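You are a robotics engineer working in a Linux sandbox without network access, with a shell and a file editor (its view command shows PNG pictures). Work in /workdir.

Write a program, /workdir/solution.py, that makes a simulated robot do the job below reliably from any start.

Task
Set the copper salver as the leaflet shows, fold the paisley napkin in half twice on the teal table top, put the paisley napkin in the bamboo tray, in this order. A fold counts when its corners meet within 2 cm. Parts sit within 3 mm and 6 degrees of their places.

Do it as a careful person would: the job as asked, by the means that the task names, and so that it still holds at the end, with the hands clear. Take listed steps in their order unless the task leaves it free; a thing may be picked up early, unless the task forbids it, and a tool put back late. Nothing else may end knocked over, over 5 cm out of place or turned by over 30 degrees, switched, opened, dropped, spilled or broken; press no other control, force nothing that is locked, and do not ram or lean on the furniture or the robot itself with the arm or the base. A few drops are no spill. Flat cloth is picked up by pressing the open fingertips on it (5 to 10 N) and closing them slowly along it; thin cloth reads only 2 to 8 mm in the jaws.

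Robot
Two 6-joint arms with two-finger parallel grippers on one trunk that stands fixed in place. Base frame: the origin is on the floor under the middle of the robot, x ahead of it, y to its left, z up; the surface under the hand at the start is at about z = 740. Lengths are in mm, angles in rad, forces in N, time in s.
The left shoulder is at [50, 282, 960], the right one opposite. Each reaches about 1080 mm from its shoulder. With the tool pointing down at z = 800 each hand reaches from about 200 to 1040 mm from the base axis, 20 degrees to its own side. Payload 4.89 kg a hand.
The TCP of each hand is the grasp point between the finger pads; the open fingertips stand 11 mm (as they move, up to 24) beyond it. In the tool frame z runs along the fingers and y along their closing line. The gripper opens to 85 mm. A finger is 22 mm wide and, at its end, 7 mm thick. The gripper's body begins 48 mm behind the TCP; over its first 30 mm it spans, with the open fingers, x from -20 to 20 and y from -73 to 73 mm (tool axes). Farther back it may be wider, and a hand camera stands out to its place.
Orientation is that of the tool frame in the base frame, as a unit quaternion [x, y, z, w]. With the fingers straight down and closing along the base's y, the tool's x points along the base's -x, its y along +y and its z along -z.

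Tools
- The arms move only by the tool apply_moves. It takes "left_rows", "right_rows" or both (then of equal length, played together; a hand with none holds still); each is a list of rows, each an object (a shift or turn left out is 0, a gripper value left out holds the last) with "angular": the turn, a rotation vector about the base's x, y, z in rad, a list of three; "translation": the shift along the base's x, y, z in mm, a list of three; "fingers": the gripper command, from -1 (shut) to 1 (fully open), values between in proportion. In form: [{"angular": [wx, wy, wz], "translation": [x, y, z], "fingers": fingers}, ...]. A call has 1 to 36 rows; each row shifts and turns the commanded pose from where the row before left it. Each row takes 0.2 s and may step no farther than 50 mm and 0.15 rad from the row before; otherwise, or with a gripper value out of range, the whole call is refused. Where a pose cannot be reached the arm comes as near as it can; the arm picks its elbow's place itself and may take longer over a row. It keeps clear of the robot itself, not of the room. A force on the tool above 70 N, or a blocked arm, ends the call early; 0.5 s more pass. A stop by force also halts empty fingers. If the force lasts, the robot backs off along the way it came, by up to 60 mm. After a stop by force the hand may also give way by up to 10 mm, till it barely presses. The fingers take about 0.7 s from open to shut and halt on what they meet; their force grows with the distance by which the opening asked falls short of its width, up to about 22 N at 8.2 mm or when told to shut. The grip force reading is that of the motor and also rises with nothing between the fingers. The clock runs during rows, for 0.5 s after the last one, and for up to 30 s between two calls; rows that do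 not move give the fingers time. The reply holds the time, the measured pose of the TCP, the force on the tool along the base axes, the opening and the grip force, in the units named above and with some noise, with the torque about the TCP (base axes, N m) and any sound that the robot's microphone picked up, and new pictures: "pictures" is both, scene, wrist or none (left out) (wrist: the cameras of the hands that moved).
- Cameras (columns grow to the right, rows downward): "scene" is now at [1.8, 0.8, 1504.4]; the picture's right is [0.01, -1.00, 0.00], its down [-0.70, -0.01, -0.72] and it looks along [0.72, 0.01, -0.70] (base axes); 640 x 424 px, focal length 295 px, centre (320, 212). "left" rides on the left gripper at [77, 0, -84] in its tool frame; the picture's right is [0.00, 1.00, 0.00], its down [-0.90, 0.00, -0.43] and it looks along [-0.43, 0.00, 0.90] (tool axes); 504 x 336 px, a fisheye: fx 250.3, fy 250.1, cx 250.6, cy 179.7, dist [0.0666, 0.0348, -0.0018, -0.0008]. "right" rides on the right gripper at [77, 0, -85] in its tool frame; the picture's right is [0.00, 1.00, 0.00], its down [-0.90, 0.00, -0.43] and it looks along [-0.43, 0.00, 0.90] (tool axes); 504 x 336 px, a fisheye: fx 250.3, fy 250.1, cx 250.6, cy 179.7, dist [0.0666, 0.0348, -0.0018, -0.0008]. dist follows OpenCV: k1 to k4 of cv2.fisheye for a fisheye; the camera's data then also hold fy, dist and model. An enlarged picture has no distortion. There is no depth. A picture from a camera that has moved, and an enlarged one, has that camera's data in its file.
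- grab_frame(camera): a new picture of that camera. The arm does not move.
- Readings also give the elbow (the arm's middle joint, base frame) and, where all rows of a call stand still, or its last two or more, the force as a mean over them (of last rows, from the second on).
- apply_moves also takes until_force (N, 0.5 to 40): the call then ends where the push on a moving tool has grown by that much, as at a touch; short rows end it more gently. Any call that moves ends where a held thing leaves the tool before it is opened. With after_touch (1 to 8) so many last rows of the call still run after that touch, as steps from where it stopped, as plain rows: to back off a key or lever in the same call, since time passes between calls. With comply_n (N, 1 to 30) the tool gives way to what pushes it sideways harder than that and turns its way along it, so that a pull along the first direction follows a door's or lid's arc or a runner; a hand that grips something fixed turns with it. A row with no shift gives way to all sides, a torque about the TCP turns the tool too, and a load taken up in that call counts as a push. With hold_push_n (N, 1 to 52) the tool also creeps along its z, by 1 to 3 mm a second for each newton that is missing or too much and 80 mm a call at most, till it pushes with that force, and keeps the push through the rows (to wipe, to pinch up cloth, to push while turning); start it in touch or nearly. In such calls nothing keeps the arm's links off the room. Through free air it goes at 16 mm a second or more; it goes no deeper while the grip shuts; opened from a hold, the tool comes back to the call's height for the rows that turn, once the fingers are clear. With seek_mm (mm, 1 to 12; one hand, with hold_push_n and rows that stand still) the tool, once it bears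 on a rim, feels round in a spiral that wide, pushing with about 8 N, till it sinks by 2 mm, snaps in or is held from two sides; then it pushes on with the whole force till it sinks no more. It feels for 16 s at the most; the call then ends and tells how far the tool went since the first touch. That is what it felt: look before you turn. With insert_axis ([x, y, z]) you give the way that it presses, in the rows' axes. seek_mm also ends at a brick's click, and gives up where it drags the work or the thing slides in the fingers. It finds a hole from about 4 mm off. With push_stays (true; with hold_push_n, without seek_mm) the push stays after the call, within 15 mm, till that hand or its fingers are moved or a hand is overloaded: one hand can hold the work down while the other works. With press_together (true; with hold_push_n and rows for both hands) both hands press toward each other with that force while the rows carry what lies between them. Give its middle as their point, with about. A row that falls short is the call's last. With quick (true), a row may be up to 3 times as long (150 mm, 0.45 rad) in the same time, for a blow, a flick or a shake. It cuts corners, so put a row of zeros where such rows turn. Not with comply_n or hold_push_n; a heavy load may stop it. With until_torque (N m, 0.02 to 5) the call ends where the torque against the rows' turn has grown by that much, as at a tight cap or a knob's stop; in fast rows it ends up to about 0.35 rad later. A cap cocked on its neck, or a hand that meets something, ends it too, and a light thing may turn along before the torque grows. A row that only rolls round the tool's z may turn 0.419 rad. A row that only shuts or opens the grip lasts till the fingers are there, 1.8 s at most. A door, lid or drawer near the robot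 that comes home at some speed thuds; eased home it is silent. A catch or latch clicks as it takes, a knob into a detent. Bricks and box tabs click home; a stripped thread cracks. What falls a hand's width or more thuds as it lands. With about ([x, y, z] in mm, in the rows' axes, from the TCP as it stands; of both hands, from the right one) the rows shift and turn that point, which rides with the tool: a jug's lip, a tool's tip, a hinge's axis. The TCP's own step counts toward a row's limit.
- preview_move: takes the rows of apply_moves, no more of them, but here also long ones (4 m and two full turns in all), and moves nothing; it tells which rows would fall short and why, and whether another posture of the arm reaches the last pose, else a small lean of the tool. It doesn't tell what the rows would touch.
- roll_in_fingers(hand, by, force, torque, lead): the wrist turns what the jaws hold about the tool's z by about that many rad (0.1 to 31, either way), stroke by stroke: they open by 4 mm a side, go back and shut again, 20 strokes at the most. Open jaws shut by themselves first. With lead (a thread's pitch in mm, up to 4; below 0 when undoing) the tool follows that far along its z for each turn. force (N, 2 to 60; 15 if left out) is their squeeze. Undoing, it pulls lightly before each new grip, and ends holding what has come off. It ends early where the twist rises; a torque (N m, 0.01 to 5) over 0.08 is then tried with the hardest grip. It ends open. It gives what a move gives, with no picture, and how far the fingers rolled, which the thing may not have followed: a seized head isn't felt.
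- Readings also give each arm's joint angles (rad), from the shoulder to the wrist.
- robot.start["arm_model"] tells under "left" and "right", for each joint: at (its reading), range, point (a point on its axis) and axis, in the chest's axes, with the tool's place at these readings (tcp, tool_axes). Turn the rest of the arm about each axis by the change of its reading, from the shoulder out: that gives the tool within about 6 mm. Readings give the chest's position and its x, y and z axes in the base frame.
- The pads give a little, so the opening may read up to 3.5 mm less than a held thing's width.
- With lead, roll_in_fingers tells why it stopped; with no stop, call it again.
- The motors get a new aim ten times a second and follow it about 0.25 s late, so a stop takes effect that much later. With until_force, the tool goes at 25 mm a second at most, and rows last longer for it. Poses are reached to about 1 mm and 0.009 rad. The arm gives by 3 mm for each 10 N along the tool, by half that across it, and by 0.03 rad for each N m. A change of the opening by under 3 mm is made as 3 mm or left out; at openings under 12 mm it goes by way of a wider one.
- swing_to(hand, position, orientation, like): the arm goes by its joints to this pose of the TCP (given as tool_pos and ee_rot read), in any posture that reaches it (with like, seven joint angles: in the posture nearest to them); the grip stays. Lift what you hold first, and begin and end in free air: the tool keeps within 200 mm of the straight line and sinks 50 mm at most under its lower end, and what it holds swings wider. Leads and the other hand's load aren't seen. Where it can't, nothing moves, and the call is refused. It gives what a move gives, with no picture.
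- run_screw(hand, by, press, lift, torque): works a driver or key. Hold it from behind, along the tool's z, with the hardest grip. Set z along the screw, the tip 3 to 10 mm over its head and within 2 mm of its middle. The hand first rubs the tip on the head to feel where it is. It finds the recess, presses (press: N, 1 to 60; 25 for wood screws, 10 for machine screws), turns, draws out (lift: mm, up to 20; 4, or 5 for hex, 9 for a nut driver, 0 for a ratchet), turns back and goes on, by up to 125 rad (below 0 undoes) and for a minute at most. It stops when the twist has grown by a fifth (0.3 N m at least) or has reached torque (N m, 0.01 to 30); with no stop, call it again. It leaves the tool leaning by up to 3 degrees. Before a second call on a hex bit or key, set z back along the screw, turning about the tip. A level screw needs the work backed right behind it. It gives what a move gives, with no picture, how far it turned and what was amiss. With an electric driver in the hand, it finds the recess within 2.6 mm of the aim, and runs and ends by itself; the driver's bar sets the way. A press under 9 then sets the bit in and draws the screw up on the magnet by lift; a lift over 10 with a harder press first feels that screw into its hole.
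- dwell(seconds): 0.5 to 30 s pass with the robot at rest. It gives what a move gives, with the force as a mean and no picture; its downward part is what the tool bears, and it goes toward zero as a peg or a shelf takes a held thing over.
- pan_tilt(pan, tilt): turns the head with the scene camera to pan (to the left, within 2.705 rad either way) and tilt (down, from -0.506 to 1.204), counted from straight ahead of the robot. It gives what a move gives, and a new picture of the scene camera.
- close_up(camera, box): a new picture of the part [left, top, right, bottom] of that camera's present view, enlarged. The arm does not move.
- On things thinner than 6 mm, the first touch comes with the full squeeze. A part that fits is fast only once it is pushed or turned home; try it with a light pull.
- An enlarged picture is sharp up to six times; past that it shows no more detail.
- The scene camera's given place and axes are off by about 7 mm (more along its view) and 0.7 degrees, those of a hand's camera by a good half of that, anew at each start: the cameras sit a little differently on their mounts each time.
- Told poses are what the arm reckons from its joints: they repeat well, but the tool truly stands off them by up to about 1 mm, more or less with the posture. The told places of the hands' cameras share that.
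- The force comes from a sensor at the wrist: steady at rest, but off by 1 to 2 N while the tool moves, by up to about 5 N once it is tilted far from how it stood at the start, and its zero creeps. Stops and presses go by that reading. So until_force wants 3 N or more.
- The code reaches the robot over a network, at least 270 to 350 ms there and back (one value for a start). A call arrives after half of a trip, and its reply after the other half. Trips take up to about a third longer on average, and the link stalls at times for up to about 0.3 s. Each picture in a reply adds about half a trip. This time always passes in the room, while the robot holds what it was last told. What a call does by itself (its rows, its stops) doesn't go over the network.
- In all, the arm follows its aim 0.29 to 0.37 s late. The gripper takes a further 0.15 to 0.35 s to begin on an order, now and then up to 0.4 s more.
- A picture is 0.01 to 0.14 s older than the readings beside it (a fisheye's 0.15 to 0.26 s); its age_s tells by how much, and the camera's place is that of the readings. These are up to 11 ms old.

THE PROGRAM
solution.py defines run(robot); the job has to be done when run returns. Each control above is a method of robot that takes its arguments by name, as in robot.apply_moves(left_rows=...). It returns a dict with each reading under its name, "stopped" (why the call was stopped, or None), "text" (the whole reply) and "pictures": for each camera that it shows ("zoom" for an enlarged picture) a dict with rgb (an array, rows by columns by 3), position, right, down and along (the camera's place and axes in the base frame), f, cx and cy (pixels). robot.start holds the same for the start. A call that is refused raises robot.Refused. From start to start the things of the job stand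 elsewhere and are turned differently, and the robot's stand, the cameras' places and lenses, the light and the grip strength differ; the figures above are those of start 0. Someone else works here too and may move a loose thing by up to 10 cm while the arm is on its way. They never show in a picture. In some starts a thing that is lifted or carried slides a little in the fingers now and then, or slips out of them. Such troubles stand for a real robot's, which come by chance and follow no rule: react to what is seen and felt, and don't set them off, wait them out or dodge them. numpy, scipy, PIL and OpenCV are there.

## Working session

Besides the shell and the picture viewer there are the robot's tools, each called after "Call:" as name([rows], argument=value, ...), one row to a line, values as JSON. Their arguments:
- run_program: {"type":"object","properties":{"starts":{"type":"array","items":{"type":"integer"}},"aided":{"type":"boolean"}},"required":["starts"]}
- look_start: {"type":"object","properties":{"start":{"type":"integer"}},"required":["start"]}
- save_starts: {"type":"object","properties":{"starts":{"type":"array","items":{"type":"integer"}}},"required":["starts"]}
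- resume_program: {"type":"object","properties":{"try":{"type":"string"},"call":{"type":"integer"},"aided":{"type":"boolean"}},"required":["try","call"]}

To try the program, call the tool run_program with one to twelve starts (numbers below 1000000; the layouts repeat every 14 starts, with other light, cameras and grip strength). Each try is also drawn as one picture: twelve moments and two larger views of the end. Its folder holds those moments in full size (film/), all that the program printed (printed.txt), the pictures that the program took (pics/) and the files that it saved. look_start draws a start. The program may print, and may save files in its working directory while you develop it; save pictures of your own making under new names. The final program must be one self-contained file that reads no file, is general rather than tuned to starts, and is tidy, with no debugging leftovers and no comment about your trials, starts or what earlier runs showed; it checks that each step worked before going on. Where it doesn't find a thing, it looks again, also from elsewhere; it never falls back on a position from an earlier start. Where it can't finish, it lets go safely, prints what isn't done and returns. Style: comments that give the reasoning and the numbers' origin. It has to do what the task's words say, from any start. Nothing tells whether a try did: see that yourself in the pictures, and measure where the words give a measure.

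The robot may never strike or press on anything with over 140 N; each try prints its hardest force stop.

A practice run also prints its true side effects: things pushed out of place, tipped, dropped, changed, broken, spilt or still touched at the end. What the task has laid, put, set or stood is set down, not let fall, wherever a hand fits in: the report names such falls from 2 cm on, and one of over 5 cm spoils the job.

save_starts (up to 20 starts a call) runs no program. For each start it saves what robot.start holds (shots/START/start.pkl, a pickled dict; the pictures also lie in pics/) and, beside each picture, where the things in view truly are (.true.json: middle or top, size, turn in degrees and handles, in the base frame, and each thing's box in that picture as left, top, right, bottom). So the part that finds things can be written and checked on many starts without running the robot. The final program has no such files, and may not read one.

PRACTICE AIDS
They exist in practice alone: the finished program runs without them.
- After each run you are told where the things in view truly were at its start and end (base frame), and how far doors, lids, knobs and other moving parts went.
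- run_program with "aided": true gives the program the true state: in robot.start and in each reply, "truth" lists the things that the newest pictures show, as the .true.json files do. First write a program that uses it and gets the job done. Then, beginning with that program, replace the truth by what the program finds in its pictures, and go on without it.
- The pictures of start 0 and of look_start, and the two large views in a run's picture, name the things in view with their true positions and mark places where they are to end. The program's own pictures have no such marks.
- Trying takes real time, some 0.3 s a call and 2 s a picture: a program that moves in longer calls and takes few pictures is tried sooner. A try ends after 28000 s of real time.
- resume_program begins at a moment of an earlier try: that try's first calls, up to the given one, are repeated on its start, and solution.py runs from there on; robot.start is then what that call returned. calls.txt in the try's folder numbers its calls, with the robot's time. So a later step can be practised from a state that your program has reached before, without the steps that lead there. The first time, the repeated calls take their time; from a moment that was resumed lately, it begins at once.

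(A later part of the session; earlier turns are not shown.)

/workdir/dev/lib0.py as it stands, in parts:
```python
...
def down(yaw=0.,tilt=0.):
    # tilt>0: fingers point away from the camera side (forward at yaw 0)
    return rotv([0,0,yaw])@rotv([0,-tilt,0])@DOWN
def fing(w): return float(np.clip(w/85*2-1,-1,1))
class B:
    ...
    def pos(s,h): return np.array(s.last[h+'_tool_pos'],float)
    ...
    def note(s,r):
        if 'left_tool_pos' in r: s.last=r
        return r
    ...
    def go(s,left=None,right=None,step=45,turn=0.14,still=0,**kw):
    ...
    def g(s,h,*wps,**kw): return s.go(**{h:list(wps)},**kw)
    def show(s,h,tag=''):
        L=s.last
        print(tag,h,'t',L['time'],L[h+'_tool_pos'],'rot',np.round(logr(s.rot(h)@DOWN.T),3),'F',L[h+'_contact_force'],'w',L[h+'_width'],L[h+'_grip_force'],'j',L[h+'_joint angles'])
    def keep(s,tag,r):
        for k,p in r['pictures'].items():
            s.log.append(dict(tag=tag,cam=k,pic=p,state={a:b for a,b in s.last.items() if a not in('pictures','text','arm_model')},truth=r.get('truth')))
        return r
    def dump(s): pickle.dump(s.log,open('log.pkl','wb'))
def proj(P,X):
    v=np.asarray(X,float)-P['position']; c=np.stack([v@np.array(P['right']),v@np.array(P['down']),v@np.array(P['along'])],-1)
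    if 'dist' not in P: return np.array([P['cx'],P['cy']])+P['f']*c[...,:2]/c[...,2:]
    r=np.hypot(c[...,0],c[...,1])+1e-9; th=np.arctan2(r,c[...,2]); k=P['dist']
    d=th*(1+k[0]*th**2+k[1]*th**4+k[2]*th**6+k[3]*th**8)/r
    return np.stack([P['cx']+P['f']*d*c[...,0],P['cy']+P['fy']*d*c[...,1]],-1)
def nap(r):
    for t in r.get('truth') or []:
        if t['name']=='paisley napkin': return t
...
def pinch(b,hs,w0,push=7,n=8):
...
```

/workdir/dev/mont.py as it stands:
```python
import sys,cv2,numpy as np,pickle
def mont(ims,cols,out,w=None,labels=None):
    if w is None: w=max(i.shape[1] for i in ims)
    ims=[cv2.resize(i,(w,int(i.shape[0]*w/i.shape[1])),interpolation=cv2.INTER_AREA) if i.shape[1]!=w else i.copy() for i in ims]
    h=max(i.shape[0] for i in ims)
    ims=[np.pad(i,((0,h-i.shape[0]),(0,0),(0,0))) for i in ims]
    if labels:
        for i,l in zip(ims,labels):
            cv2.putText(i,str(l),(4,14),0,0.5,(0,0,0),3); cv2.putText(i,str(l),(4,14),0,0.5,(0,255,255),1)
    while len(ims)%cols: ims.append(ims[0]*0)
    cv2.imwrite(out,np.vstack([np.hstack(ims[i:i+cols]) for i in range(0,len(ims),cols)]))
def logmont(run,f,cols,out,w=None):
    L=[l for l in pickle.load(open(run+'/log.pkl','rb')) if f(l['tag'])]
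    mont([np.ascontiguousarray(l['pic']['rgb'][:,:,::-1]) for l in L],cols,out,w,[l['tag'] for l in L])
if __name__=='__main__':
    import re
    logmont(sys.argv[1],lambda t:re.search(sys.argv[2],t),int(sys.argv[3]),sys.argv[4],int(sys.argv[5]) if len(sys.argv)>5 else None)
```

Call:
run_program(starts=[0], aided=true)

```text
start 0: the program ran to its end; ended at 28 s after 13 calls; force stops 0; side effects: guest napkin is still touched; picture: runs/004_start0/film.png
truly, at the start (base frame, mm): glass holder middle [730.0, 412.0, 760.0], turned 16.0 degrees; guest glass middle [853.0, 381.0, 780.0], turned 100.0 degrees; glass holder middle [740.0, 170.0, 760.0], turned 85.0 degrees; guest glass middle [657.0, 194.0, 780.0], turned -88.0 degrees; sugar pot middle [726.0, 67.0, 760.0], turned 111.0 degrees; sugar pot lid middle [628.0, 111.0, 755.0], turned 106.0 degrees; paisley napkin middle [830.0, -179.0, 740.0], its own corners [[651.0, -4.0, 741.0], [658.0, -347.0, 741.0], [1000.0, -347.0, 741.0], [993.0, -3.0, 741.0]], 100% lying open; teal table top top [963.0, -150.0, 740.0], turned -90.0 degrees; guest basket top [866.0, -507.0, 745.0], turned -89.0 degrees; copper salver middle [878.0, 180.0, 746.0], turned -90.0 degrees
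truly, at the end (base frame, mm): guest glass middle [853.0, 381.0, 780.0], turned 100.0 degrees; glass holder middle [740.0, 170.0, 760.0], turned 85.0 degrees; guest glass middle [657.0, 194.0, 780.0], turned -88.0 degrees; sugar pot middle [726.0, 67.0, 760.0], turned 111.0 degrees; sugar pot lid middle [628.0, 111.0, 755.0], turned 106.0 degrees; paisley napkin middle [672.0, -180.0, 774.0], its own corners [[569.0, -8.0, 854.0], [563.0, -315.0, 837.0], [825.0, -349.0, 741.0], [819.0, -5.0, 741.0]], 81% lying open; teal table top top [963.0, -150.0, 740.0], turned -90.0 degrees; guest basket top [866.0, -507.0, 745.0], turned -89.0 degrees; bamboo tray middle [866.0, -507.0, 754.0], turned -89.0 degrees; copper salver middle [878.0, 180.0, 746.0], turned -90.0 degrees
s0 ([[651.0, -4.0, 741.0], [658.0, -347.0, 741.0], [1000.0, -347.0, 741.0], [993.0, -3.0, 741.0]], 742.0, 1.0, {'centre': [830.0, -179.0, 740.0]})
STOP stopped in row 6 (left hand): the force on the tool changed by as much as was asked; the commanded pose now lies on the row's line, as far along as the tool got
touch left t 6.8 [669.0, -19.4, 764.4] rot [-0.004 -0.    -1.571] F [-0.3, 0.0, 1.5] w 30.5 0.1 j [0.443, 0.86, 0.0, 1.34, 2.201, 1.567, -1.126]
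STOP stopped in row 6 (right hand): the force on the tool changed by as much as was asked; the commanded pose now lies on the row's line, as far along as the tool got
touch right t 8.9 [676.9, -331.5, 764.8] rot [ 0.    -0.007  1.565] F [0.2, 0.2, 1.4] w 30.5 0.2 j [-0.075, 0.632, 0.0, 1.796, 2.431, 1.567, -1.642]
pressed left t 10.9 [669.1, -19.4, 764.2] rot [-0.002 -0.002 -1.571] F [-1.5, 0.4, 6.5] w 30.5 0.4 j [0.445, 0.86, 0.0, 1.34, 2.203, 1.567, -1.126]
pressed right t 10.9 [677.0, -331.5, 764.6] rot [ 0.002 -0.004  1.565] F [-1.2, -0.1, 6.8] w 30.5 0.1 j [-0.075, 0.634, 0.0, 1.796, 2.431, 1.567, -1.642]
pinched left t 20.3 [669.8, -20.8, 764.7] rot [-0.007 -0.009 -1.571] F [1.5, -1.8, 7.2] w 2.5 7.9 j [0.445, 0.86, 0.0, 1.339, 2.204, 1.564, -1.127]
pinched right t 20.3 [676.9, -330.9, 765.0] rot [ 0.007 -0.007  1.568] F [-0.5, 2.5, 6.7] w 1.7 10.8 j [-0.077, 0.634, 0.0, 1.792, 2.424, 1.564, -1.644]
None
s1 ([[670.0, -7.0, 741.0], [673.0, -343.0, 740.0], [983.0, -346.0, 741.0], [977.0, -2.0, 741.0]], 754.0, 0.99, {'centre': [816.0, -177.0, 741.0]})
 left t 23.4 [669.0, -19.4, 801.0] rot [-0.007 -0.    -1.571] F [0.0, -0.5, -0.4] w 2.0 7.5 j [0.443, 0.812, 0.0, 1.325, 2.135, 1.566, -1.127]
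 right t 23.4 [676.3, -331.7, 801.3] rot [ 0.004 -0.002  1.568] F [0.4, 0.1, -0.3] w 1.7 10.9 j [-0.077, 0.567, 0.0, 1.78, 2.346, 1.567, -1.644]
s2 ([[669.0, -8.0, 774.0], [663.0, -316.0, 757.0], [977.0, -346.0, 741.0], [968.0, -2.0, 741.0]], 790.0, 0.97, {'centre': [809.0, -178.0, 747.0]})
 left t 27.3 [569.5, -19.6, 881.1] rot [-0.007 -0.    -1.571] F [0.5, 0.0, -0.3] w 2.0 7.2 j [0.51, 0.548, 0.0, 1.555, 2.103, 1.566, -1.063]
 right t 27.3 [576.4, -331.4, 881.5] rot [ 0.002 -0.004  1.568] F [-0.2, 0.3, 0.0] w 1.7 10.9 j [-0.091, 0.244, 0.0, 2.014, 2.26, 1.566, -1.658]
s3 ([[569.0, -8.0, 854.0], [563.0, -315.0, 837.0], [825.0, -349.0, 741.0], [819.0, -5.0, 741.0]], 871.0, 0.81, {'centre': [672.0, -180.0, 774.0]})
```

```bash
cd /workdir; python3 dev/mont.py runs/004_start0 '.' 3 m0.png 504
```

```text
(no output)
```

View /workdir/m0.png

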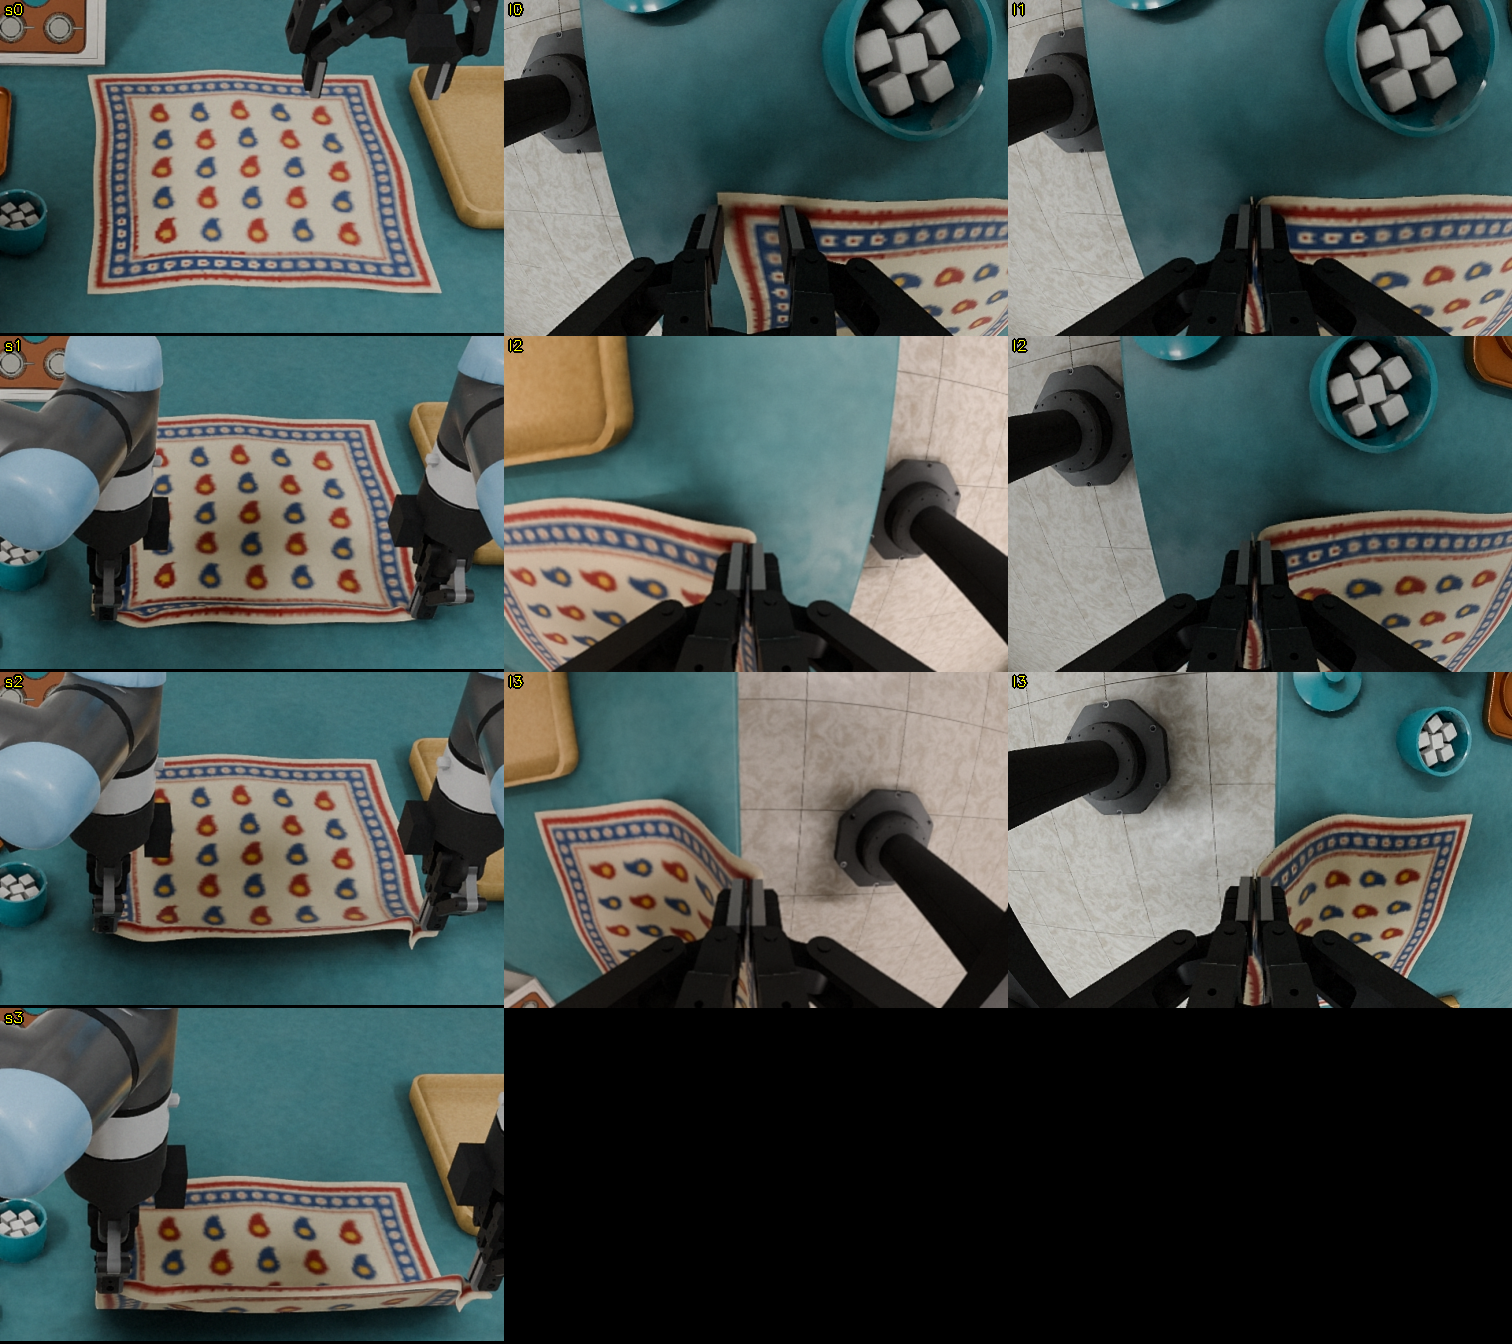

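```bash
cd /workdir; cat runs/004_start0/calls.txt; cat > dev/e3.py <<'E'
P0=None
def snap(b,tag,c=(760,-170,770),h=260):
    P=dict(position=np.array([1.8,.8,1504.4]),right=[0.0097,-1,0],down=[-.6981,-.0068,-.716],along=[.716,.007,-.6981],f=294.9,cx=320,cy=212); u=proj(P,c); k=h*P['f']/np.linalg.norm(np.array(c)-P['position'])
    r=b.keep(tag,b.r.close_up(camera='scene',box=[int(u[0]-k),int(u[1]-k*.66),int(u[0]+k),int(u[1]+k*.66)]))
    t=nap(r); print(tag,t and (t['own_corners'],t['top_z'],t['lies_open'],{k:v for k,v in t.items() if k not in('own_corners','top_z','lies_open','name','corners','box')}))
    return t
E
cat dev/e3.py >> dev/lib0.py; cat > dev/e3.py <<'E'
def run(robot):
    b=B(robot)
    xl,xr=819-18,825-18
    def path(x,y): return [([x-160,y,764+130],None),([x-80,y,764+105],None),([x-25,y,764+55],None),([x,y,764+20],None)]
    b.keep('a',b.go(left=path(xl,-21),right=path(xr,-333),step=15,still=2,pictures='wrist'))
    snap(b,'s4')
    b.keep('b',b.go(left=[([xl,-21,769],None)],right=[([xr,-333,769],None)],step=15,still=2,pictures='wrist'))
    b.go(left=[(None,None,10),(None,None,20),(None,None,30)],right=[(None,None,10),(None,None,20),(None,None,30)],still=3)
    snap(b,'s5')
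    b.keep('c',b.go(left=[(b.pos('left')+[0,0,100],None)],right=[(b.pos('right')+[0,0,100],None)],step=15,still=2,pictures='wrist'))
    b.go(left=[([600,200,1000],None)],right=[([600,-450,1000],None)])
    snap(b,'s6')
    b.dump()
E
cat dev/lib0.py dev/e3.py > solution.py
```

```text
1 0.2 s close_up
2 4.7 s apply_moves
3 6.8 s apply_moves
4 8.9 s apply_moves
5 9.2 s grab_frame
6 10.9 s apply_moves
7 20.3 s apply_moves
8 20.6 s grab_frame
9 21.1 s close_up
10 23.4 s apply_moves
11 24.0 s close_up
12 27.3 s apply_moves
13 28.0 s close_up
```

Call:
resume_program(try="004_start0", call=13, aided=true)

```text
start 0: the program ran to its end; ended at 48 s after 8 calls; force stops 0; side effects: none; picture: runs/005_start0/film.png
truly, at the start (base frame, mm): glass holder middle [730.0, 412.0, 760.0], turned 16.0 degrees; guest glass middle [853.0, 381.0, 780.0], turned 100.0 degrees; glass holder middle [740.0, 170.0, 760.0], turned 85.0 degrees; guest glass middle [657.0, 194.0, 780.0], turned -88.0 degrees; sugar pot middle [726.0, 67.0, 760.0], turned 111.0 degrees; sugar pot lid middle [628.0, 111.0, 755.0], turned 106.0 degrees; paisley napkin middle [830.0, -179.0, 740.0], its own corners [[651.0, -4.0, 741.0], [658.0, -347.0, 741.0], [1000.0, -347.0, 741.0], [993.0, -3.0, 741.0]], 100% lying open; teal table top top [963.0, -150.0, 740.0], turned -90.0 degrees; guest basket top [866.0, -507.0, 745.0], turned -89.0 degrees; copper salver middle [878.0, 180.0, 746.0], turned -90.0 degrees
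truly, at the end (base frame, mm): glass holder middle [730.0, 412.0, 760.0], turned 16.0 degrees; guest glass middle [853.0, 381.0, 780.0], turned 100.0 degrees; glass holder middle [740.0, 170.0, 760.0], turned 85.0 degrees; guest glass middle [657.0, 194.0, 780.0], turned -88.0 degrees; sugar pot middle [726.0, 67.0, 760.0], turned 111.0 degrees; sugar pot lid middle [628.0, 111.0, 755.0], turned 106.0 degrees; paisley napkin middle [750.0, -181.0, 742.0], its own corners [[829.0, -8.0, 755.0], [840.0, -344.0, 741.0], [823.0, -348.0, 741.0], [812.0, -6.0, 741.0]], 52% lying open; teal table top top [963.0, -150.0, 740.0], turned -90.0 degrees; guest basket top [866.0, -507.0, 745.0], turned -89.0 degrees; bamboo tray middle [866.0, -507.0, 754.0], turned -89.0 degrees; copper salver middle [878.0, 180.0, 746.0], turned -90.0 degrees
s4 ([[800.0, -9.0, 757.0], [787.0, -319.0, 747.0], [826.0, -349.0, 741.0], [817.0, -5.0, 741.0]], 777.0, 0.49, {'centre': [750.0, -181.0, 745.0]})
s5 ([[810.0, -15.0, 775.0], [772.0, -322.0, 749.0], [823.0, -348.0, 741.0], [812.0, -6.0, 741.0]], 775.0, 0.5, {'centre': [748.0, -181.0, 743.0]})
s6 ([[829.0, -8.0, 755.0], [840.0, -344.0, 741.0], [823.0, -348.0, 741.0], [812.0, -6.0, 741.0]], 759.0, 0.52, {'centre': [750.0, -181.0, 742.0]})
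```

```bash
cd /workdir; python3 dev/mont.py $(ls -d runs/* | tail -1) '.' 3 m0.png 504
```

```text
(no output)
```

View /workdir/m0.png

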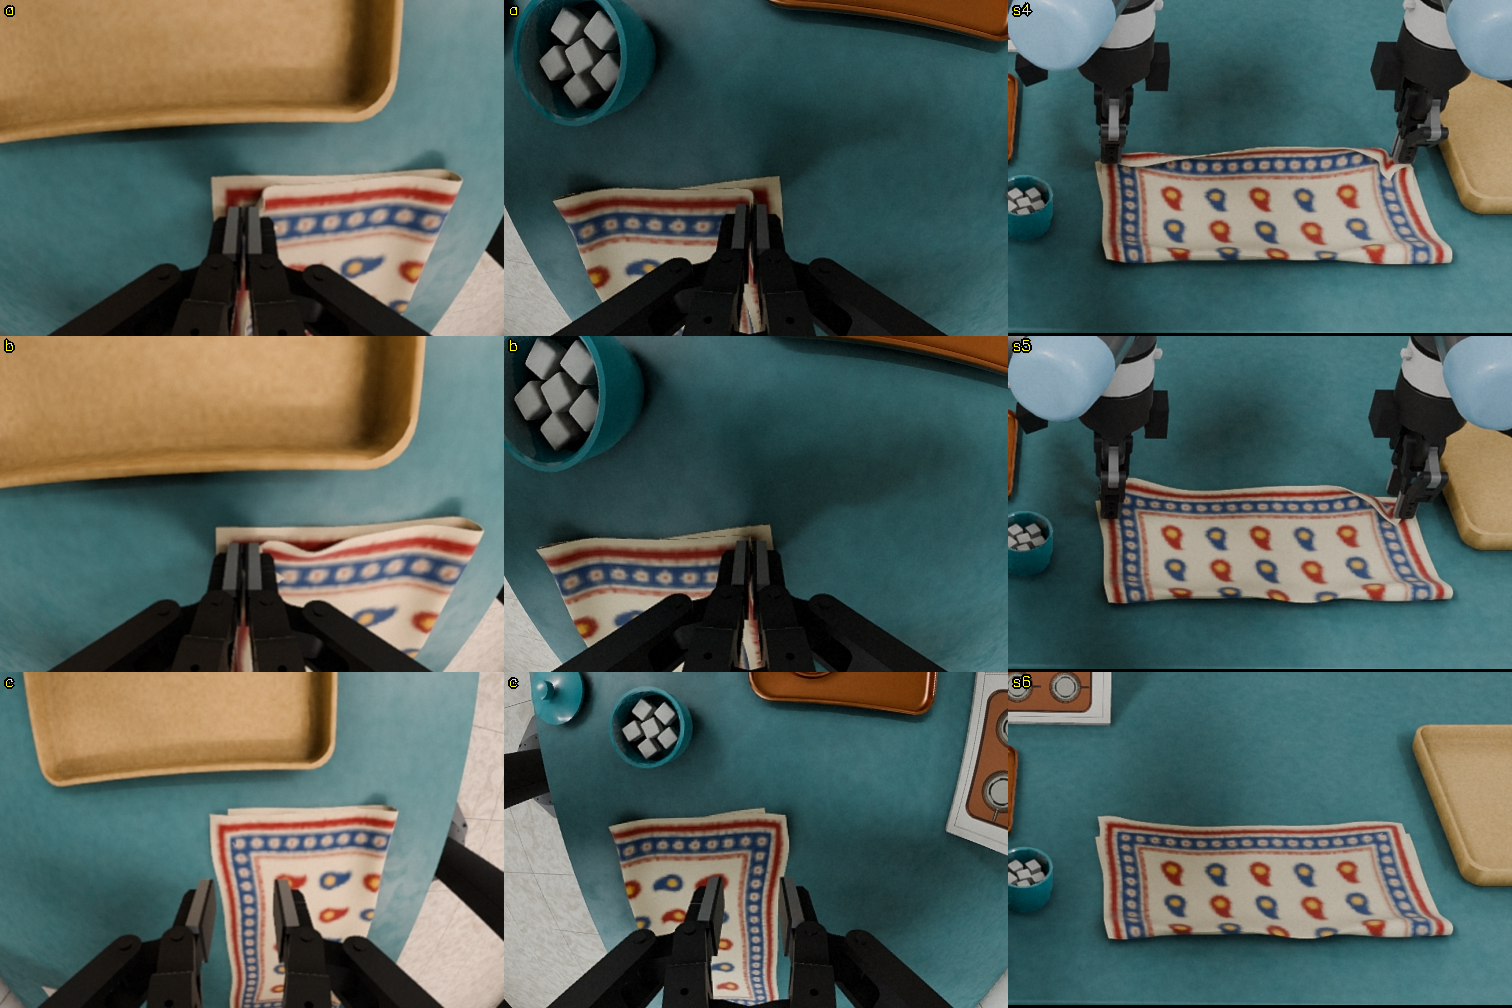

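```bash
cd /workdir; tail -3 runs/005_start0/calls.txt; cat > dev/e4.py <<'E'
def run(robot):
    b=B(robot); h='right'
    W=36
    x=748; y=-346+14
    b.go(left=[([500,450,1000],down(0))],right=[([x,y,900],down(0),W),([x,y,778],None)],still=2)
    b.g(h,(b.pos(h)-[0,0,25],None),step=3,until_force=4); b.show(h,'touch')
    b.keep('l0',robot.grab_frame(camera=h))
    pinch(b,[h],W)
    b.keep('l1',robot.grab_frame(camera=h))
    b.keep('l2',b.g(h,([x,y+10,810],None),step=10,still=2,pictures='wrist')); b.show(h)
    snap(b,'s2')
    ye=-8-30
    b.keep('l3',b.g(h,([x,y+60,864],None),([x,ye-140,764+130],None),step=15,still=2,pictures='wrist')); b.show(h)
    snap(b,'s3')
    b.keep('l4',b.g(h,([x,ye-70,764+100],None),([x,ye-20,764+50],None),([x,ye,764+12],None),step=15,still=2,pictures='wrist')); b.show(h)
    snap(b,'s4')
    b.g(h,(None,None,10),(None,None,20),(None,None,30),still=3)
    b.keep('c',b.g(h,(b.pos(h)+[0,0,100],None),step=15,still=2,pictures='wrist'))
    b.go(right=[([600,-450,1000],None)])
    snap(b,'s6')
    b.dump()
E
cat dev/lib0.py dev/e4.py > solution.py
```

```text
19 43.2 s apply_moves
20 47.0 s apply_moves
21 47.3 s close_up
```

Call:
resume_program(try="005_start0", call=21, aided=true)

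```text
start 0: the program ran to its end; ended at 89 s after 16 calls; force stops 0; side effects: none; picture: runs/006_start0/film.png
truly, at the start (base frame, mm): glass holder middle [730.0, 412.0, 760.0], turned 16.0 degrees; guest glass middle [853.0, 381.0, 780.0], turned 100.0 degrees; glass holder middle [740.0, 170.0, 760.0], turned 85.0 degrees; guest glass middle [657.0, 194.0, 780.0], turned -88.0 degrees; sugar pot middle [726.0, 67.0, 760.0], turned 111.0 degrees; sugar pot lid middle [628.0, 111.0, 755.0], turned 106.0 degrees; paisley napkin middle [830.0, -179.0, 740.0], its own corners [[651.0, -4.0, 741.0], [658.0, -347.0, 741.0], [1000.0, -347.0, 741.0], [993.0, -3.0, 741.0]], 100% lying open; teal table top top [963.0, -150.0, 740.0], turned -90.0 degrees; guest basket top [866.0, -507.0, 745.0], turned -89.0 degrees; copper salver middle [878.0, 180.0, 746.0], turned -90.0 degrees
truly, at the end (base frame, mm): glass holder middle [730.0, 412.0, 760.0], turned 16.0 degrees; guest glass middle [853.0, 381.0, 780.0], turned 100.0 degrees; glass holder middle [740.0, 170.0, 760.0], turned 85.0 degrees; guest glass middle [657.0, 194.0, 780.0], turned -88.0 degrees; sugar pot middle [726.0, 67.0, 760.0], turned 111.0 degrees; sugar pot lid middle [628.0, 111.0, 755.0], turned 106.0 degrees; paisley napkin middle [751.0, -92.0, 745.0], its own corners [[837.0, -22.0, 741.0], [839.0, 0.0, 741.0], [822.0, -13.0, 760.0], [813.0, -20.0, 741.0]], 28% lying open; teal table top top [963.0, -150.0, 740.0], turned -90.0 degrees; guest basket top [866.0, -507.0, 745.0], turned -89.0 degrees; bamboo tray middle [866.0, -507.0, 754.0], turned -89.0 degrees
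STOP stopped in row 7 (right hand): the force on the tool changed by as much as was asked; the commanded pose now lies on the row's line, as far along as the tool got
touch right t 54.2 [748.2, -331.7, 764.4] rot [-0.002  0.    -0.002] F [0.3, 0.0, 2.1] w 36.4 0.7 j [-0.066, 0.754, 0.0, 1.555, 2.307, 1.573, -0.065]
pressed right t 56.2 [748.4, -331.6, 764.0] rot [0.002 0.    0.   ] F [-1.1, 0.1, 6.8] w 36.7 0.1 j [-0.068, 0.754, 0.0, 1.555, 2.309, 1.569, -0.066]
pinched right t 66.0 [748.6, -331.4, 765.3] rot [ 0.    -0.004 -0.006] F [0.2, 0.1, 6.9] w 5.9 3.9 j [-0.066, 0.752, 0.0, 1.557, 2.311, 1.571, -0.059]
None
 right t 68.8 [747.3, -321.9, 806.1] rot [-0.002  0.    -0.006] F [-0.5, 0.0, -0.2] w 5.6 3.8 j [-0.052, 0.691, 0.0, 1.536, 2.227, 1.573, -0.045]
s2 ([[831.0, -22.0, 754.0], [813.0, -356.0, 760.0], [805.0, -356.0, 765.0], [813.0, -20.0, 741.0]], 802.0, 0.48, {'centre': [750.0, -192.0, 751.0]})
 right t 73.4 [748.0, -179.1, 893.6] rot [-0.002  0.    -0.006] F [-0.2, 0.1, 0.2] w 5.6 3.7 j [0.152, 0.656, 0.0, 1.339, 1.993, 1.573, 0.159]
s3 ([[831.0, -22.0, 754.0], [809.0, -223.0, 852.0], [799.0, -220.0, 859.0], [813.0, -20.0, 741.0]], 894.0, 0.29, {'centre': [750.0, -148.0, 781.0]})
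 right t 78.2 [748.0, -37.6, 776.2] rot [-0.002  0.    -0.006] F [0.1, 0.1, 1.0] w 5.9 4.0 j [0.337, 0.92, 0.0, 1.183, 2.103, 1.573, 0.342]
s4 ([[836.0, -22.0, 750.0], [824.0, -64.0, 782.0], [812.0, -71.0, 755.0], [813.0, -20.0, 741.0]], 792.0, 0.24, {'centre': [751.0, -96.0, 746.0]})
s6 ([[837.0, -22.0, 741.0], [839.0, 0.0, 741.0], [822.0, -13.0, 760.0], [813.0, -20.0, 741.0]], 767.0, 0.28, {'centre': [751.0, -92.0, 745.0]})
```

```bash
cd /workdir; python3 dev/mont.py $(ls -d runs/* | tail -1) '.' 4 m0.png 380
```

```text
(no output)
```

View /workdir/m0.png

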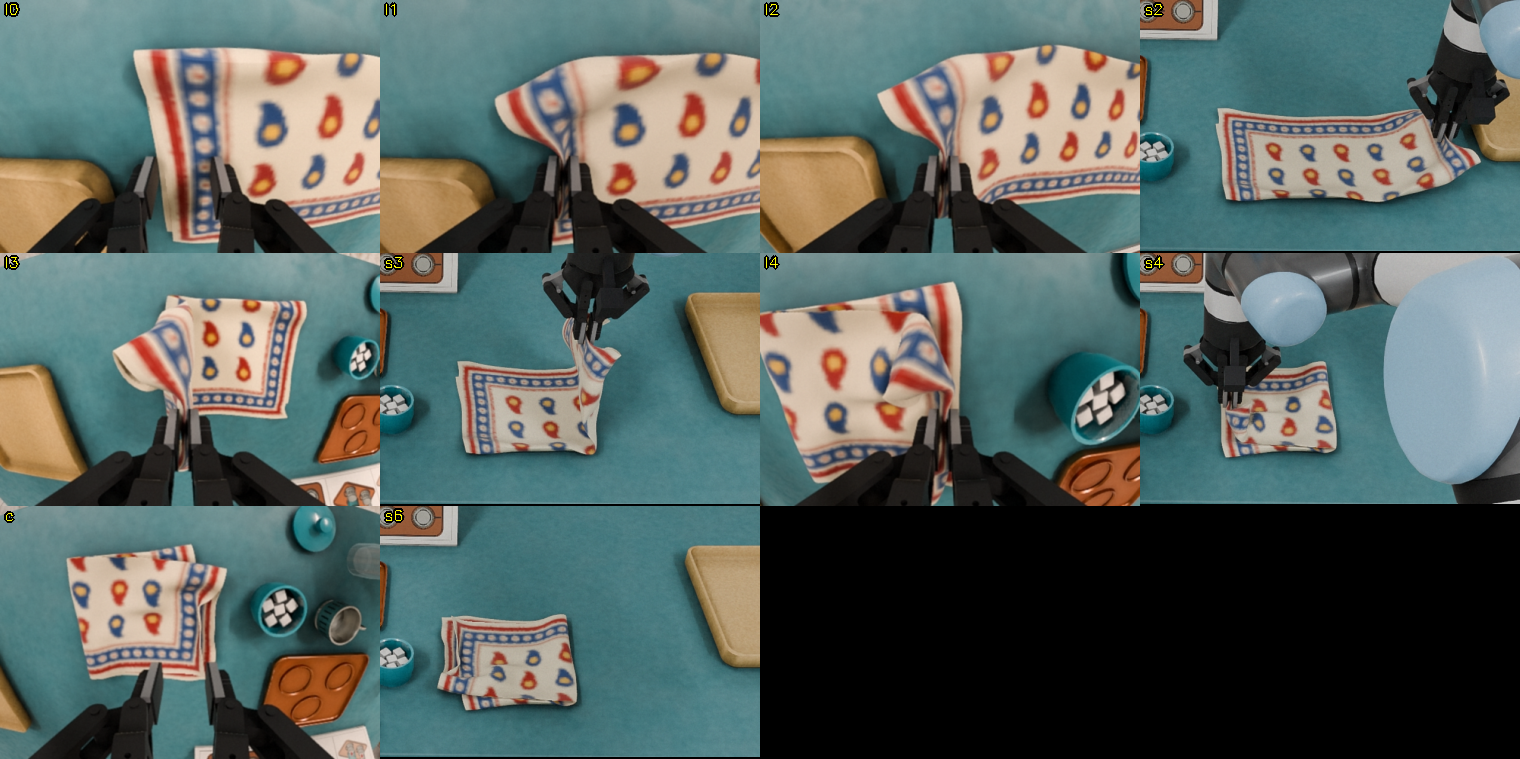

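```bash
cd /workdir; tail -1 runs/006_start0/calls.txt; cat > dev/e5.py <<'E'
def run(robot):
    b=B(robot); h='right'
    W=44
    x=752; y=-176+16
    b.go(right=[([x,y,900],down(0),W),([x,y,785],None)],still=2)
    b.g(h,(b.pos(h)-[0,0,30],None),step=3,until_force=4); b.show(h,'touch')
    b.keep('l0',robot.grab_frame(camera=h))
    pinch(b,[h],W)
    b.keep('l1',robot.grab_frame(camera=h))
    b.keep('l2',b.g(h,([x,y-30,840],None),step=10,still=2,pictures='wrist')); b.show(h)
    snap(b,'s2')
    b.keep('l3',b.g(h,([x,y-70,980],None),step=15,still=2,pictures='wrist')); b.show(h)
    snap(b,'s3',c=(760,-250,830))
    X,Y=866,-507
    b.keep('l4',b.g(h,([X,Y+60,980],None),([X,Y+50,930],None),([X,Y+10,860],None),step=15,still=2,pictures='wrist')); b.show(h)
    snap(b,'s4',c=(X,Y,800))
    b.keep('l5',b.g(h,([X,Y-45,805],None),([X,Y-66,780],None),step=15,still=2,pictures='wrist')); b.show(h)
    snap(b,'s5',c=(X,Y,800))
    b.g(h,(None,None,10),(None,None,20),(None,None,34),still=3)
    b.keep('c',b.g(h,(b.pos(h)+[0,0,100],None),([X,Y,900],None),step=15,still=2,pictures='wrist'))
    b.go(right=[([500,-550,1000],None)])
    snap(b,'s6',c=(X,Y,750),h=200)
    b.dump()
E
cat dev/lib0.py dev/e5.py > solution.py
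```

```text
37 88.8 s close_up
```

Call:
resume_program(try="006_start0", call=37, aided=true)

```text
start 0: the program ran to its end; ended at 132 s after 18 calls; force stops 0; side effects: none; picture: runs/007_start0/film.png
truly, at the start (base frame, mm): glass holder middle [730.0, 412.0, 760.0], turned 16.0 degrees; guest glass middle [853.0, 381.0, 780.0], turned 100.0 degrees; glass holder middle [740.0, 170.0, 760.0], turned 85.0 degrees; guest glass middle [657.0, 194.0, 780.0], turned -88.0 degrees; sugar pot middle [726.0, 67.0, 760.0], turned 111.0 degrees; sugar pot lid middle [628.0, 111.0, 755.0], turned 106.0 degrees; paisley napkin middle [830.0, -179.0, 740.0], its own corners [[651.0, -4.0, 741.0], [658.0, -347.0, 741.0], [1000.0, -347.0, 741.0], [993.0, -3.0, 741.0]], 100% lying open; teal table top top [963.0, -150.0, 740.0], turned -90.0 degrees; guest basket top [866.0, -507.0, 745.0], turned -89.0 degrees; copper salver middle [878.0, 180.0, 746.0], turned -90.0 degrees
truly, at the end (base frame, mm): glass holder middle [730.0, 412.0, 760.0], turned 16.0 degrees; guest glass middle [853.0, 381.0, 780.0], turned 100.0 degrees; glass holder middle [740.0, 170.0, 760.0], turned 85.0 degrees; guest glass middle [657.0, 194.0, 780.0], turned -88.0 degrees; sugar pot middle [726.0, 67.0, 760.0], turned 111.0 degrees; sugar pot lid middle [628.0, 111.0, 755.0], turned 106.0 degrees; paisley napkin middle [842.0, -469.0, 761.0], its own corners [[809.0, -327.0, 741.0], [806.0, -330.0, 741.0], [937.0, -521.0, 750.0], [896.0, -447.0, 746.0]], 27% lying open; teal table top top [963.0, -150.0, 740.0], turned -90.0 degrees; guest basket top [866.0, -507.0, 745.0], turned -89.0 degrees; bamboo tray middle [866.0, -507.0, 754.0], turned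 -89.0 degrees
STOP stopped in row 10 (right hand): the force on the tool changed by as much as was asked; the commanded pose now lies on the row's line, as far along as the tool got
touch right t 96.1 [752.3, -160.9, 764.1] rot [0.    0.004 0.004] F [-0.2, -0.6, 2.2] w 44.0 0.0 j [0.176, 0.838, 0.0, 1.384, 2.22, 1.569, 0.171]
pressed right t 98.2 [752.0, -160.7, 763.7] rot [0.004 0.    0.004] F [0.8, -0.2, 5.4] w 44.5 0.8 j [0.175, 0.838, 0.0, 1.389, 2.227, 1.567, 0.173]
pinched right t 101.7 [753.0, -161.2, 766.5] rot [ 0.002 -0.004  0.002] F [1.1, -0.4, 6.0] w 10.9 21.8 j [0.175, 0.834, 0.0, 1.388, 2.225, 1.569, 0.173]
None
 right t 105.1 [750.9, -189.1, 837.0] rot [0.002 0.    0.004] F [-0.1, 0.4, 0.2] w 10.1 20.8 j [0.136, 0.717, 0.0, 1.391, 2.11, 1.569, 0.134]
s2 ([[838.0, -76.0, 741.0], [839.0, -69.0, 743.0], [826.0, -88.0, 749.0], [813.0, -73.0, 741.0]], 831.0, 0.22, {'centre': [750.0, -143.0, 767.0]})
 right t 109.1 [751.6, -230.0, 979.7] rot [0.002 0.    0.004] F [0.0, 0.4, 0.0] w 10.1 21.1 j [0.08, 0.559, 0.0, 1.267, 1.826, 1.569, 0.077]
s3 ([[773.0, -198.0, 741.0], [772.0, -197.0, 741.0], [786.0, -206.0, 819.0], [779.0, -260.0, 790.0]], 974.0, 0.11, {'centre': [748.0, -233.0, 848.0]})
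 right t 116.5 [865.8, -498.3, 859.5] rot [0.002 0.    0.004] F [0.1, 0.3, 0.7] w 10.1 20.5 j [-0.264, 0.881, 0.0, 1.023, 1.904, 1.569, -0.267]
s4 ([[819.0, -319.0, 741.0], [821.0, -315.0, 742.0], [935.0, -503.0, 746.0], [894.0, -445.0, 746.0]], 854.0, 0.21, {'centre': [838.0, -448.0, 775.0]})
 right t 120.3 [865.9, -572.5, 780.3] rot [0.002 0.    0.004] F [0.1, 0.1, -0.1] w 10.1 21.2 j [-0.351, 0.993, 0.0, 1.026, 2.019, 1.569, -0.354]
s5 ([[809.0, -327.0, 741.0], [806.0, -330.0, 742.0], [937.0, -521.0, 751.0], [896.0, -447.0, 746.0]], 798.0, 0.26, {'centre': [842.0, -470.0, 761.0]})
s6 ([[809.0, -327.0, 741.0], [806.0, -330.0, 741.0], [937.0, -521.0, 750.0], [896.0, -447.0, 746.0]], 799.0, 0.27, {'centre': [842.0, -469.0, 761.0]})
```

```bash
cd /workdir; python3 dev/mont.py $(ls -d runs/* | tail -1) '.' 4 m0.png 380
```

```text
(no output)
```

View /workdir/m0.png

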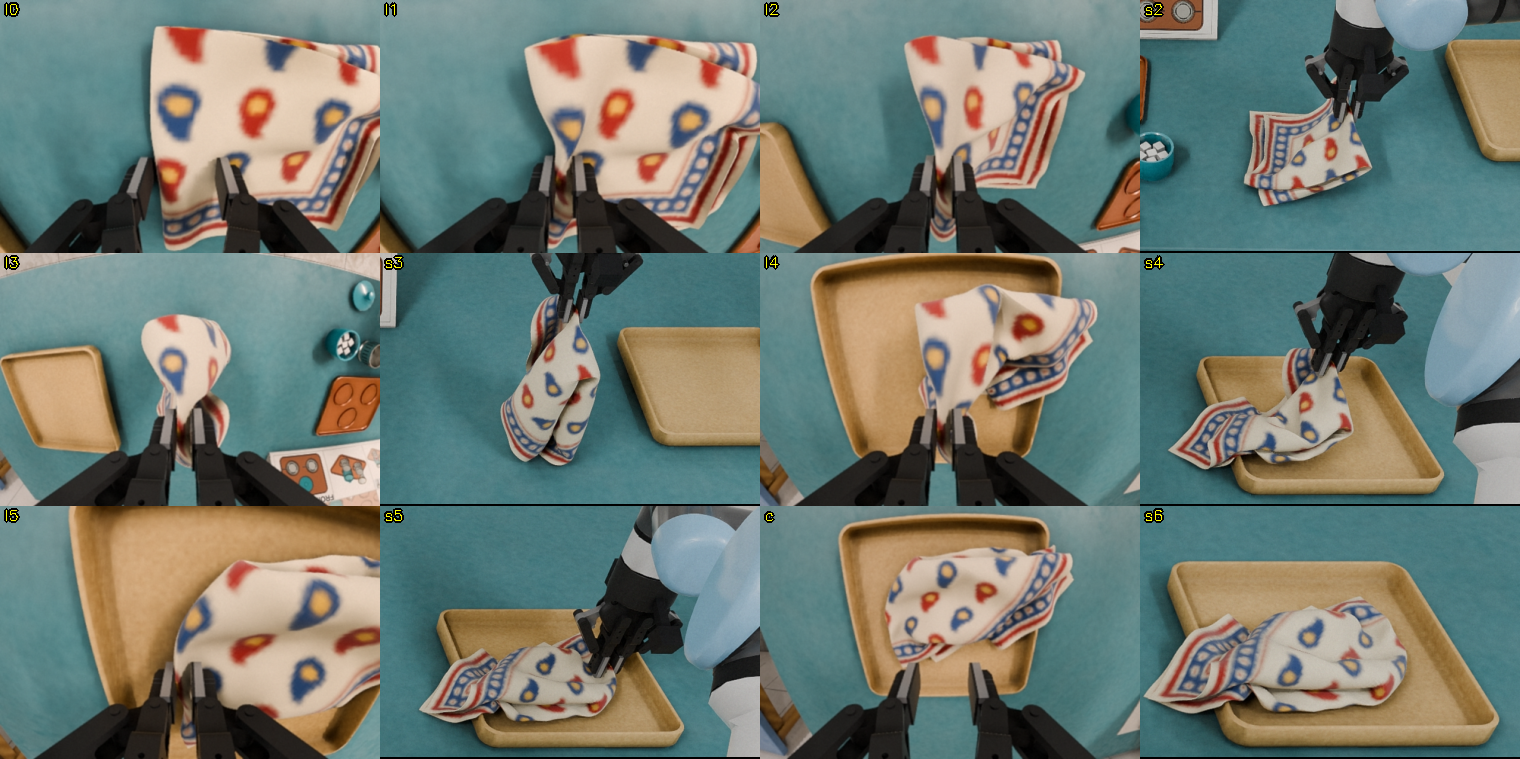

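```bash
cd /workdir; cat > dev/e6.py <<'E'
def run(robot):
    b=B(robot); h='right'
    W=64
    x=765; y=-90
    snap(b,'s0',c=(750,-90,750),h=150)
    b.go(right=[([x,y,900],down(0),W),([x,y,785],None)],still=2)
    b.g(h,(b.pos(h)-[0,0,30],None),step=3,until_force=4); b.show(h,'touch')
    b.keep('l0',robot.grab_frame(camera=h))
    pinch(b,[h],W)
    b.keep('l1',robot.grab_frame(camera=h))
    snap(b,'s1',c=(750,-90,750),h=150)
    b.keep('l2',b.g(h,([x,y,900],None),step=10,still=2,pictures='wrist')); b.show(h)
    snap(b,'s2',c=(750,-90,800),h=150)
    X,Y=866+12,-507
    b.keep('l4',b.g(h,([X,Y,900],None),step=20,still=2,pictures='wrist')); b.show(h)
    b.keep('l5',b.g(h,([X,Y,790],None),step=8,still=2,pictures='wrist')); b.show(h)
    snap(b,'s5',c=(X,Y,770),h=180)
    b.g(h,(b.pos(h)-[0,0,30],None),step=3,until_force=4); b.show(h,'touch')
    rows=[{'fingers':fing(w)} for w in np.linspace(12,W,8)]+[{'fingers':fing(W)}]*2
    b.note(robot.apply_moves(right_rows=rows,hold_push_n=3)); b.show(h)
    b.keep('c',b.g(h,(b.pos(h)+[0,0,100],None),([X,Y,900],None),step=15,still=2,pictures='wrist'))
    b.go(right=[([500,-550,1000],None)])
    snap(b,'s6',c=(X,Y,750),h=180)
    b.dump()
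E
cat dev/lib0.py dev/e6.py > solution.py
```

```text
(no output)
```

Call:
resume_program(try="006_start0", call=37, aided=true)

```text
start 0: the program ran to its end; ended at 135 s after 18 calls; force stops 0; side effects: none; picture: runs/008_start0/film.png
truly, at the start (base frame, mm): glass holder middle [730.0, 412.0, 760.0], turned 16.0 degrees; guest glass middle [853.0, 381.0, 780.0], turned 100.0 degrees; glass holder middle [740.0, 170.0, 760.0], turned 85.0 degrees; guest glass middle [657.0, 194.0, 780.0], turned -88.0 degrees; sugar pot middle [726.0, 67.0, 760.0], turned 111.0 degrees; sugar pot lid middle [628.0, 111.0, 755.0], turned 106.0 degrees; paisley napkin middle [830.0, -179.0, 740.0], its own corners [[651.0, -4.0, 741.0], [658.0, -347.0, 741.0], [1000.0, -347.0, 741.0], [993.0, -3.0, 741.0]], 100% lying open; teal table top top [963.0, -150.0, 740.0], turned -90.0 degrees; guest basket top [866.0, -507.0, 745.0], turned -89.0 degrees; copper salver middle [878.0, 180.0, 746.0], turned -90.0 degrees
truly, at the end (base frame, mm): glass holder middle [730.0, 412.0, 760.0], turned 16.0 degrees; guest glass middle [853.0, 381.0, 780.0], turned 100.0 degrees; glass holder middle [740.0, 170.0, 760.0], turned 85.0 degrees; guest glass middle [657.0, 194.0, 780.0], turned -88.0 degrees; sugar pot middle [726.0, 67.0, 760.0], turned 111.0 degrees; sugar pot lid middle [628.0, 111.0, 755.0], turned 106.0 degrees; paisley napkin middle [871.0, -514.0, 755.0], its own corners [[959.0, -457.0, 746.0], [915.0, -414.0, 755.0], [936.0, -424.0, 758.0], [928.0, -556.0, 745.0]], 24% lying open; teal table top top [963.0, -150.0, 740.0], turned -90.0 degrees; guest basket top [866.0, -507.0, 745.0], turned -89.0 degrees; bamboo tray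 middle [866.0, -507.0, 754.0], turned -89.0 degrees
s0 ([[837.0, -22.0, 741.0], [839.0, 0.0, 741.0], [822.0, -13.0, 760.0], [813.0, -20.0, 741.0]], 767.0, 0.28, {'centre': [751.0, -92.0, 745.0]})
STOP stopped in row 10 (right hand): the force on the tool changed by as much as was asked; the commanded pose now lies on the row's line, as far along as the tool got
touch right t 97.4 [765.1, -91.5, 760.5] rot [0.    0.004 0.004] F [0.2, -0.2, 1.2] w 64.1 0.2 j [0.264, 0.922, 0.0, 1.227, 2.145, 1.571, 0.26]
pressed right t 99.4 [765.3, -91.2, 759.9] rot [0.    0.002 0.004] F [-1.9, -0.5, 6.4] w 64.7 1.7 j [0.264, 0.923, 0.0, 1.227, 2.149, 1.571, 0.26]
pinched right t 104.3 [765.2, -91.0, 766.5] rot [-0.004 -0.006  0.004] F [0.8, -0.1, 6.3] w 4.5 21.8 j [0.265, 0.913, 0.0, 1.229, 2.145, 1.574, 0.262]
None
s1 ([[851.0, -70.0, 741.0], [855.0, -42.0, 744.0], [835.0, -47.0, 749.0], [820.0, -47.0, 741.0]], 784.0, 0.22, {'centre': [756.0, -91.0, 747.0]})
 right t 109.4 [764.8, -90.1, 895.8] rot [-0.004  0.004  0.004] F [-0.2, 0.1, -0.2] w 4.5 21.8 j [0.265, 0.773, 0.0, 1.126, 1.894, 1.573, 0.262]
s2 ([[850.0, -74.0, 859.0], [848.0, -49.0, 836.0], [830.0, -53.0, 844.0], [823.0, -76.0, 830.0]], 910.0, 0.13, {'centre': [758.0, -91.0, 845.0]})
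 right t 115.8 [876.9, -506.1, 900.3] rot [-0.004  0.004  0.004] F [-0.1, -0.3, 0.1] w 4.5 22.2 j [-0.267, 0.885, 0.0, 0.908, 1.791, 1.574, -0.271]
 right t 120.1 [878.2, -507.1, 789.9] rot [-0.004  0.004  0.004] F [0.1, 0.2, 0.9] w 4.5 21.6 j [-0.269, 0.99, 0.0, 1.004, 1.99, 1.574, -0.272]
s5 ([[962.0, -486.0, 756.0], [950.0, -453.0, 752.0], [936.0, -456.0, 763.0], [930.0, -521.0, 745.0]], 805.0, 0.18, {'centre': [870.0, -513.0, 760.0]})
STOP stopped in row 8 (right hand): the force on the tool changed by as much as was asked; the commanded pose now lies on the row's line, as far along as the tool got
touch right t 123.1 [877.9, -506.7, 775.6] rot [-0.004  0.006  0.004] F [0.2, 0.6, 2.6] w 4.5 21.7 j [-0.269, 1.007, 0.0, 1.011, 2.014, 1.574, -0.272]
 right t 128.0 [878.8, -506.8, 769.0] rot [-0.006  0.006  0.004] F [0.2, -0.3, 1.3] w 64.7 0.2 j [-0.267, 1.018, 0.0, 1.009, 2.021, 1.576, -0.271]
s6 ([[959.0, -457.0, 746.0], [915.0, -414.0, 755.0], [936.0, -424.0, 758.0], [928.0, -556.0, 745.0]], 777.0, 0.24, {'centre': [871.0, -514.0, 755.0]})
```

```bash
cd /workdir; python3 dev/mont.py $(ls -d runs/* | tail -1) '^s|^c|l2' 3 m0.png 500
```

```text
(no output)
```

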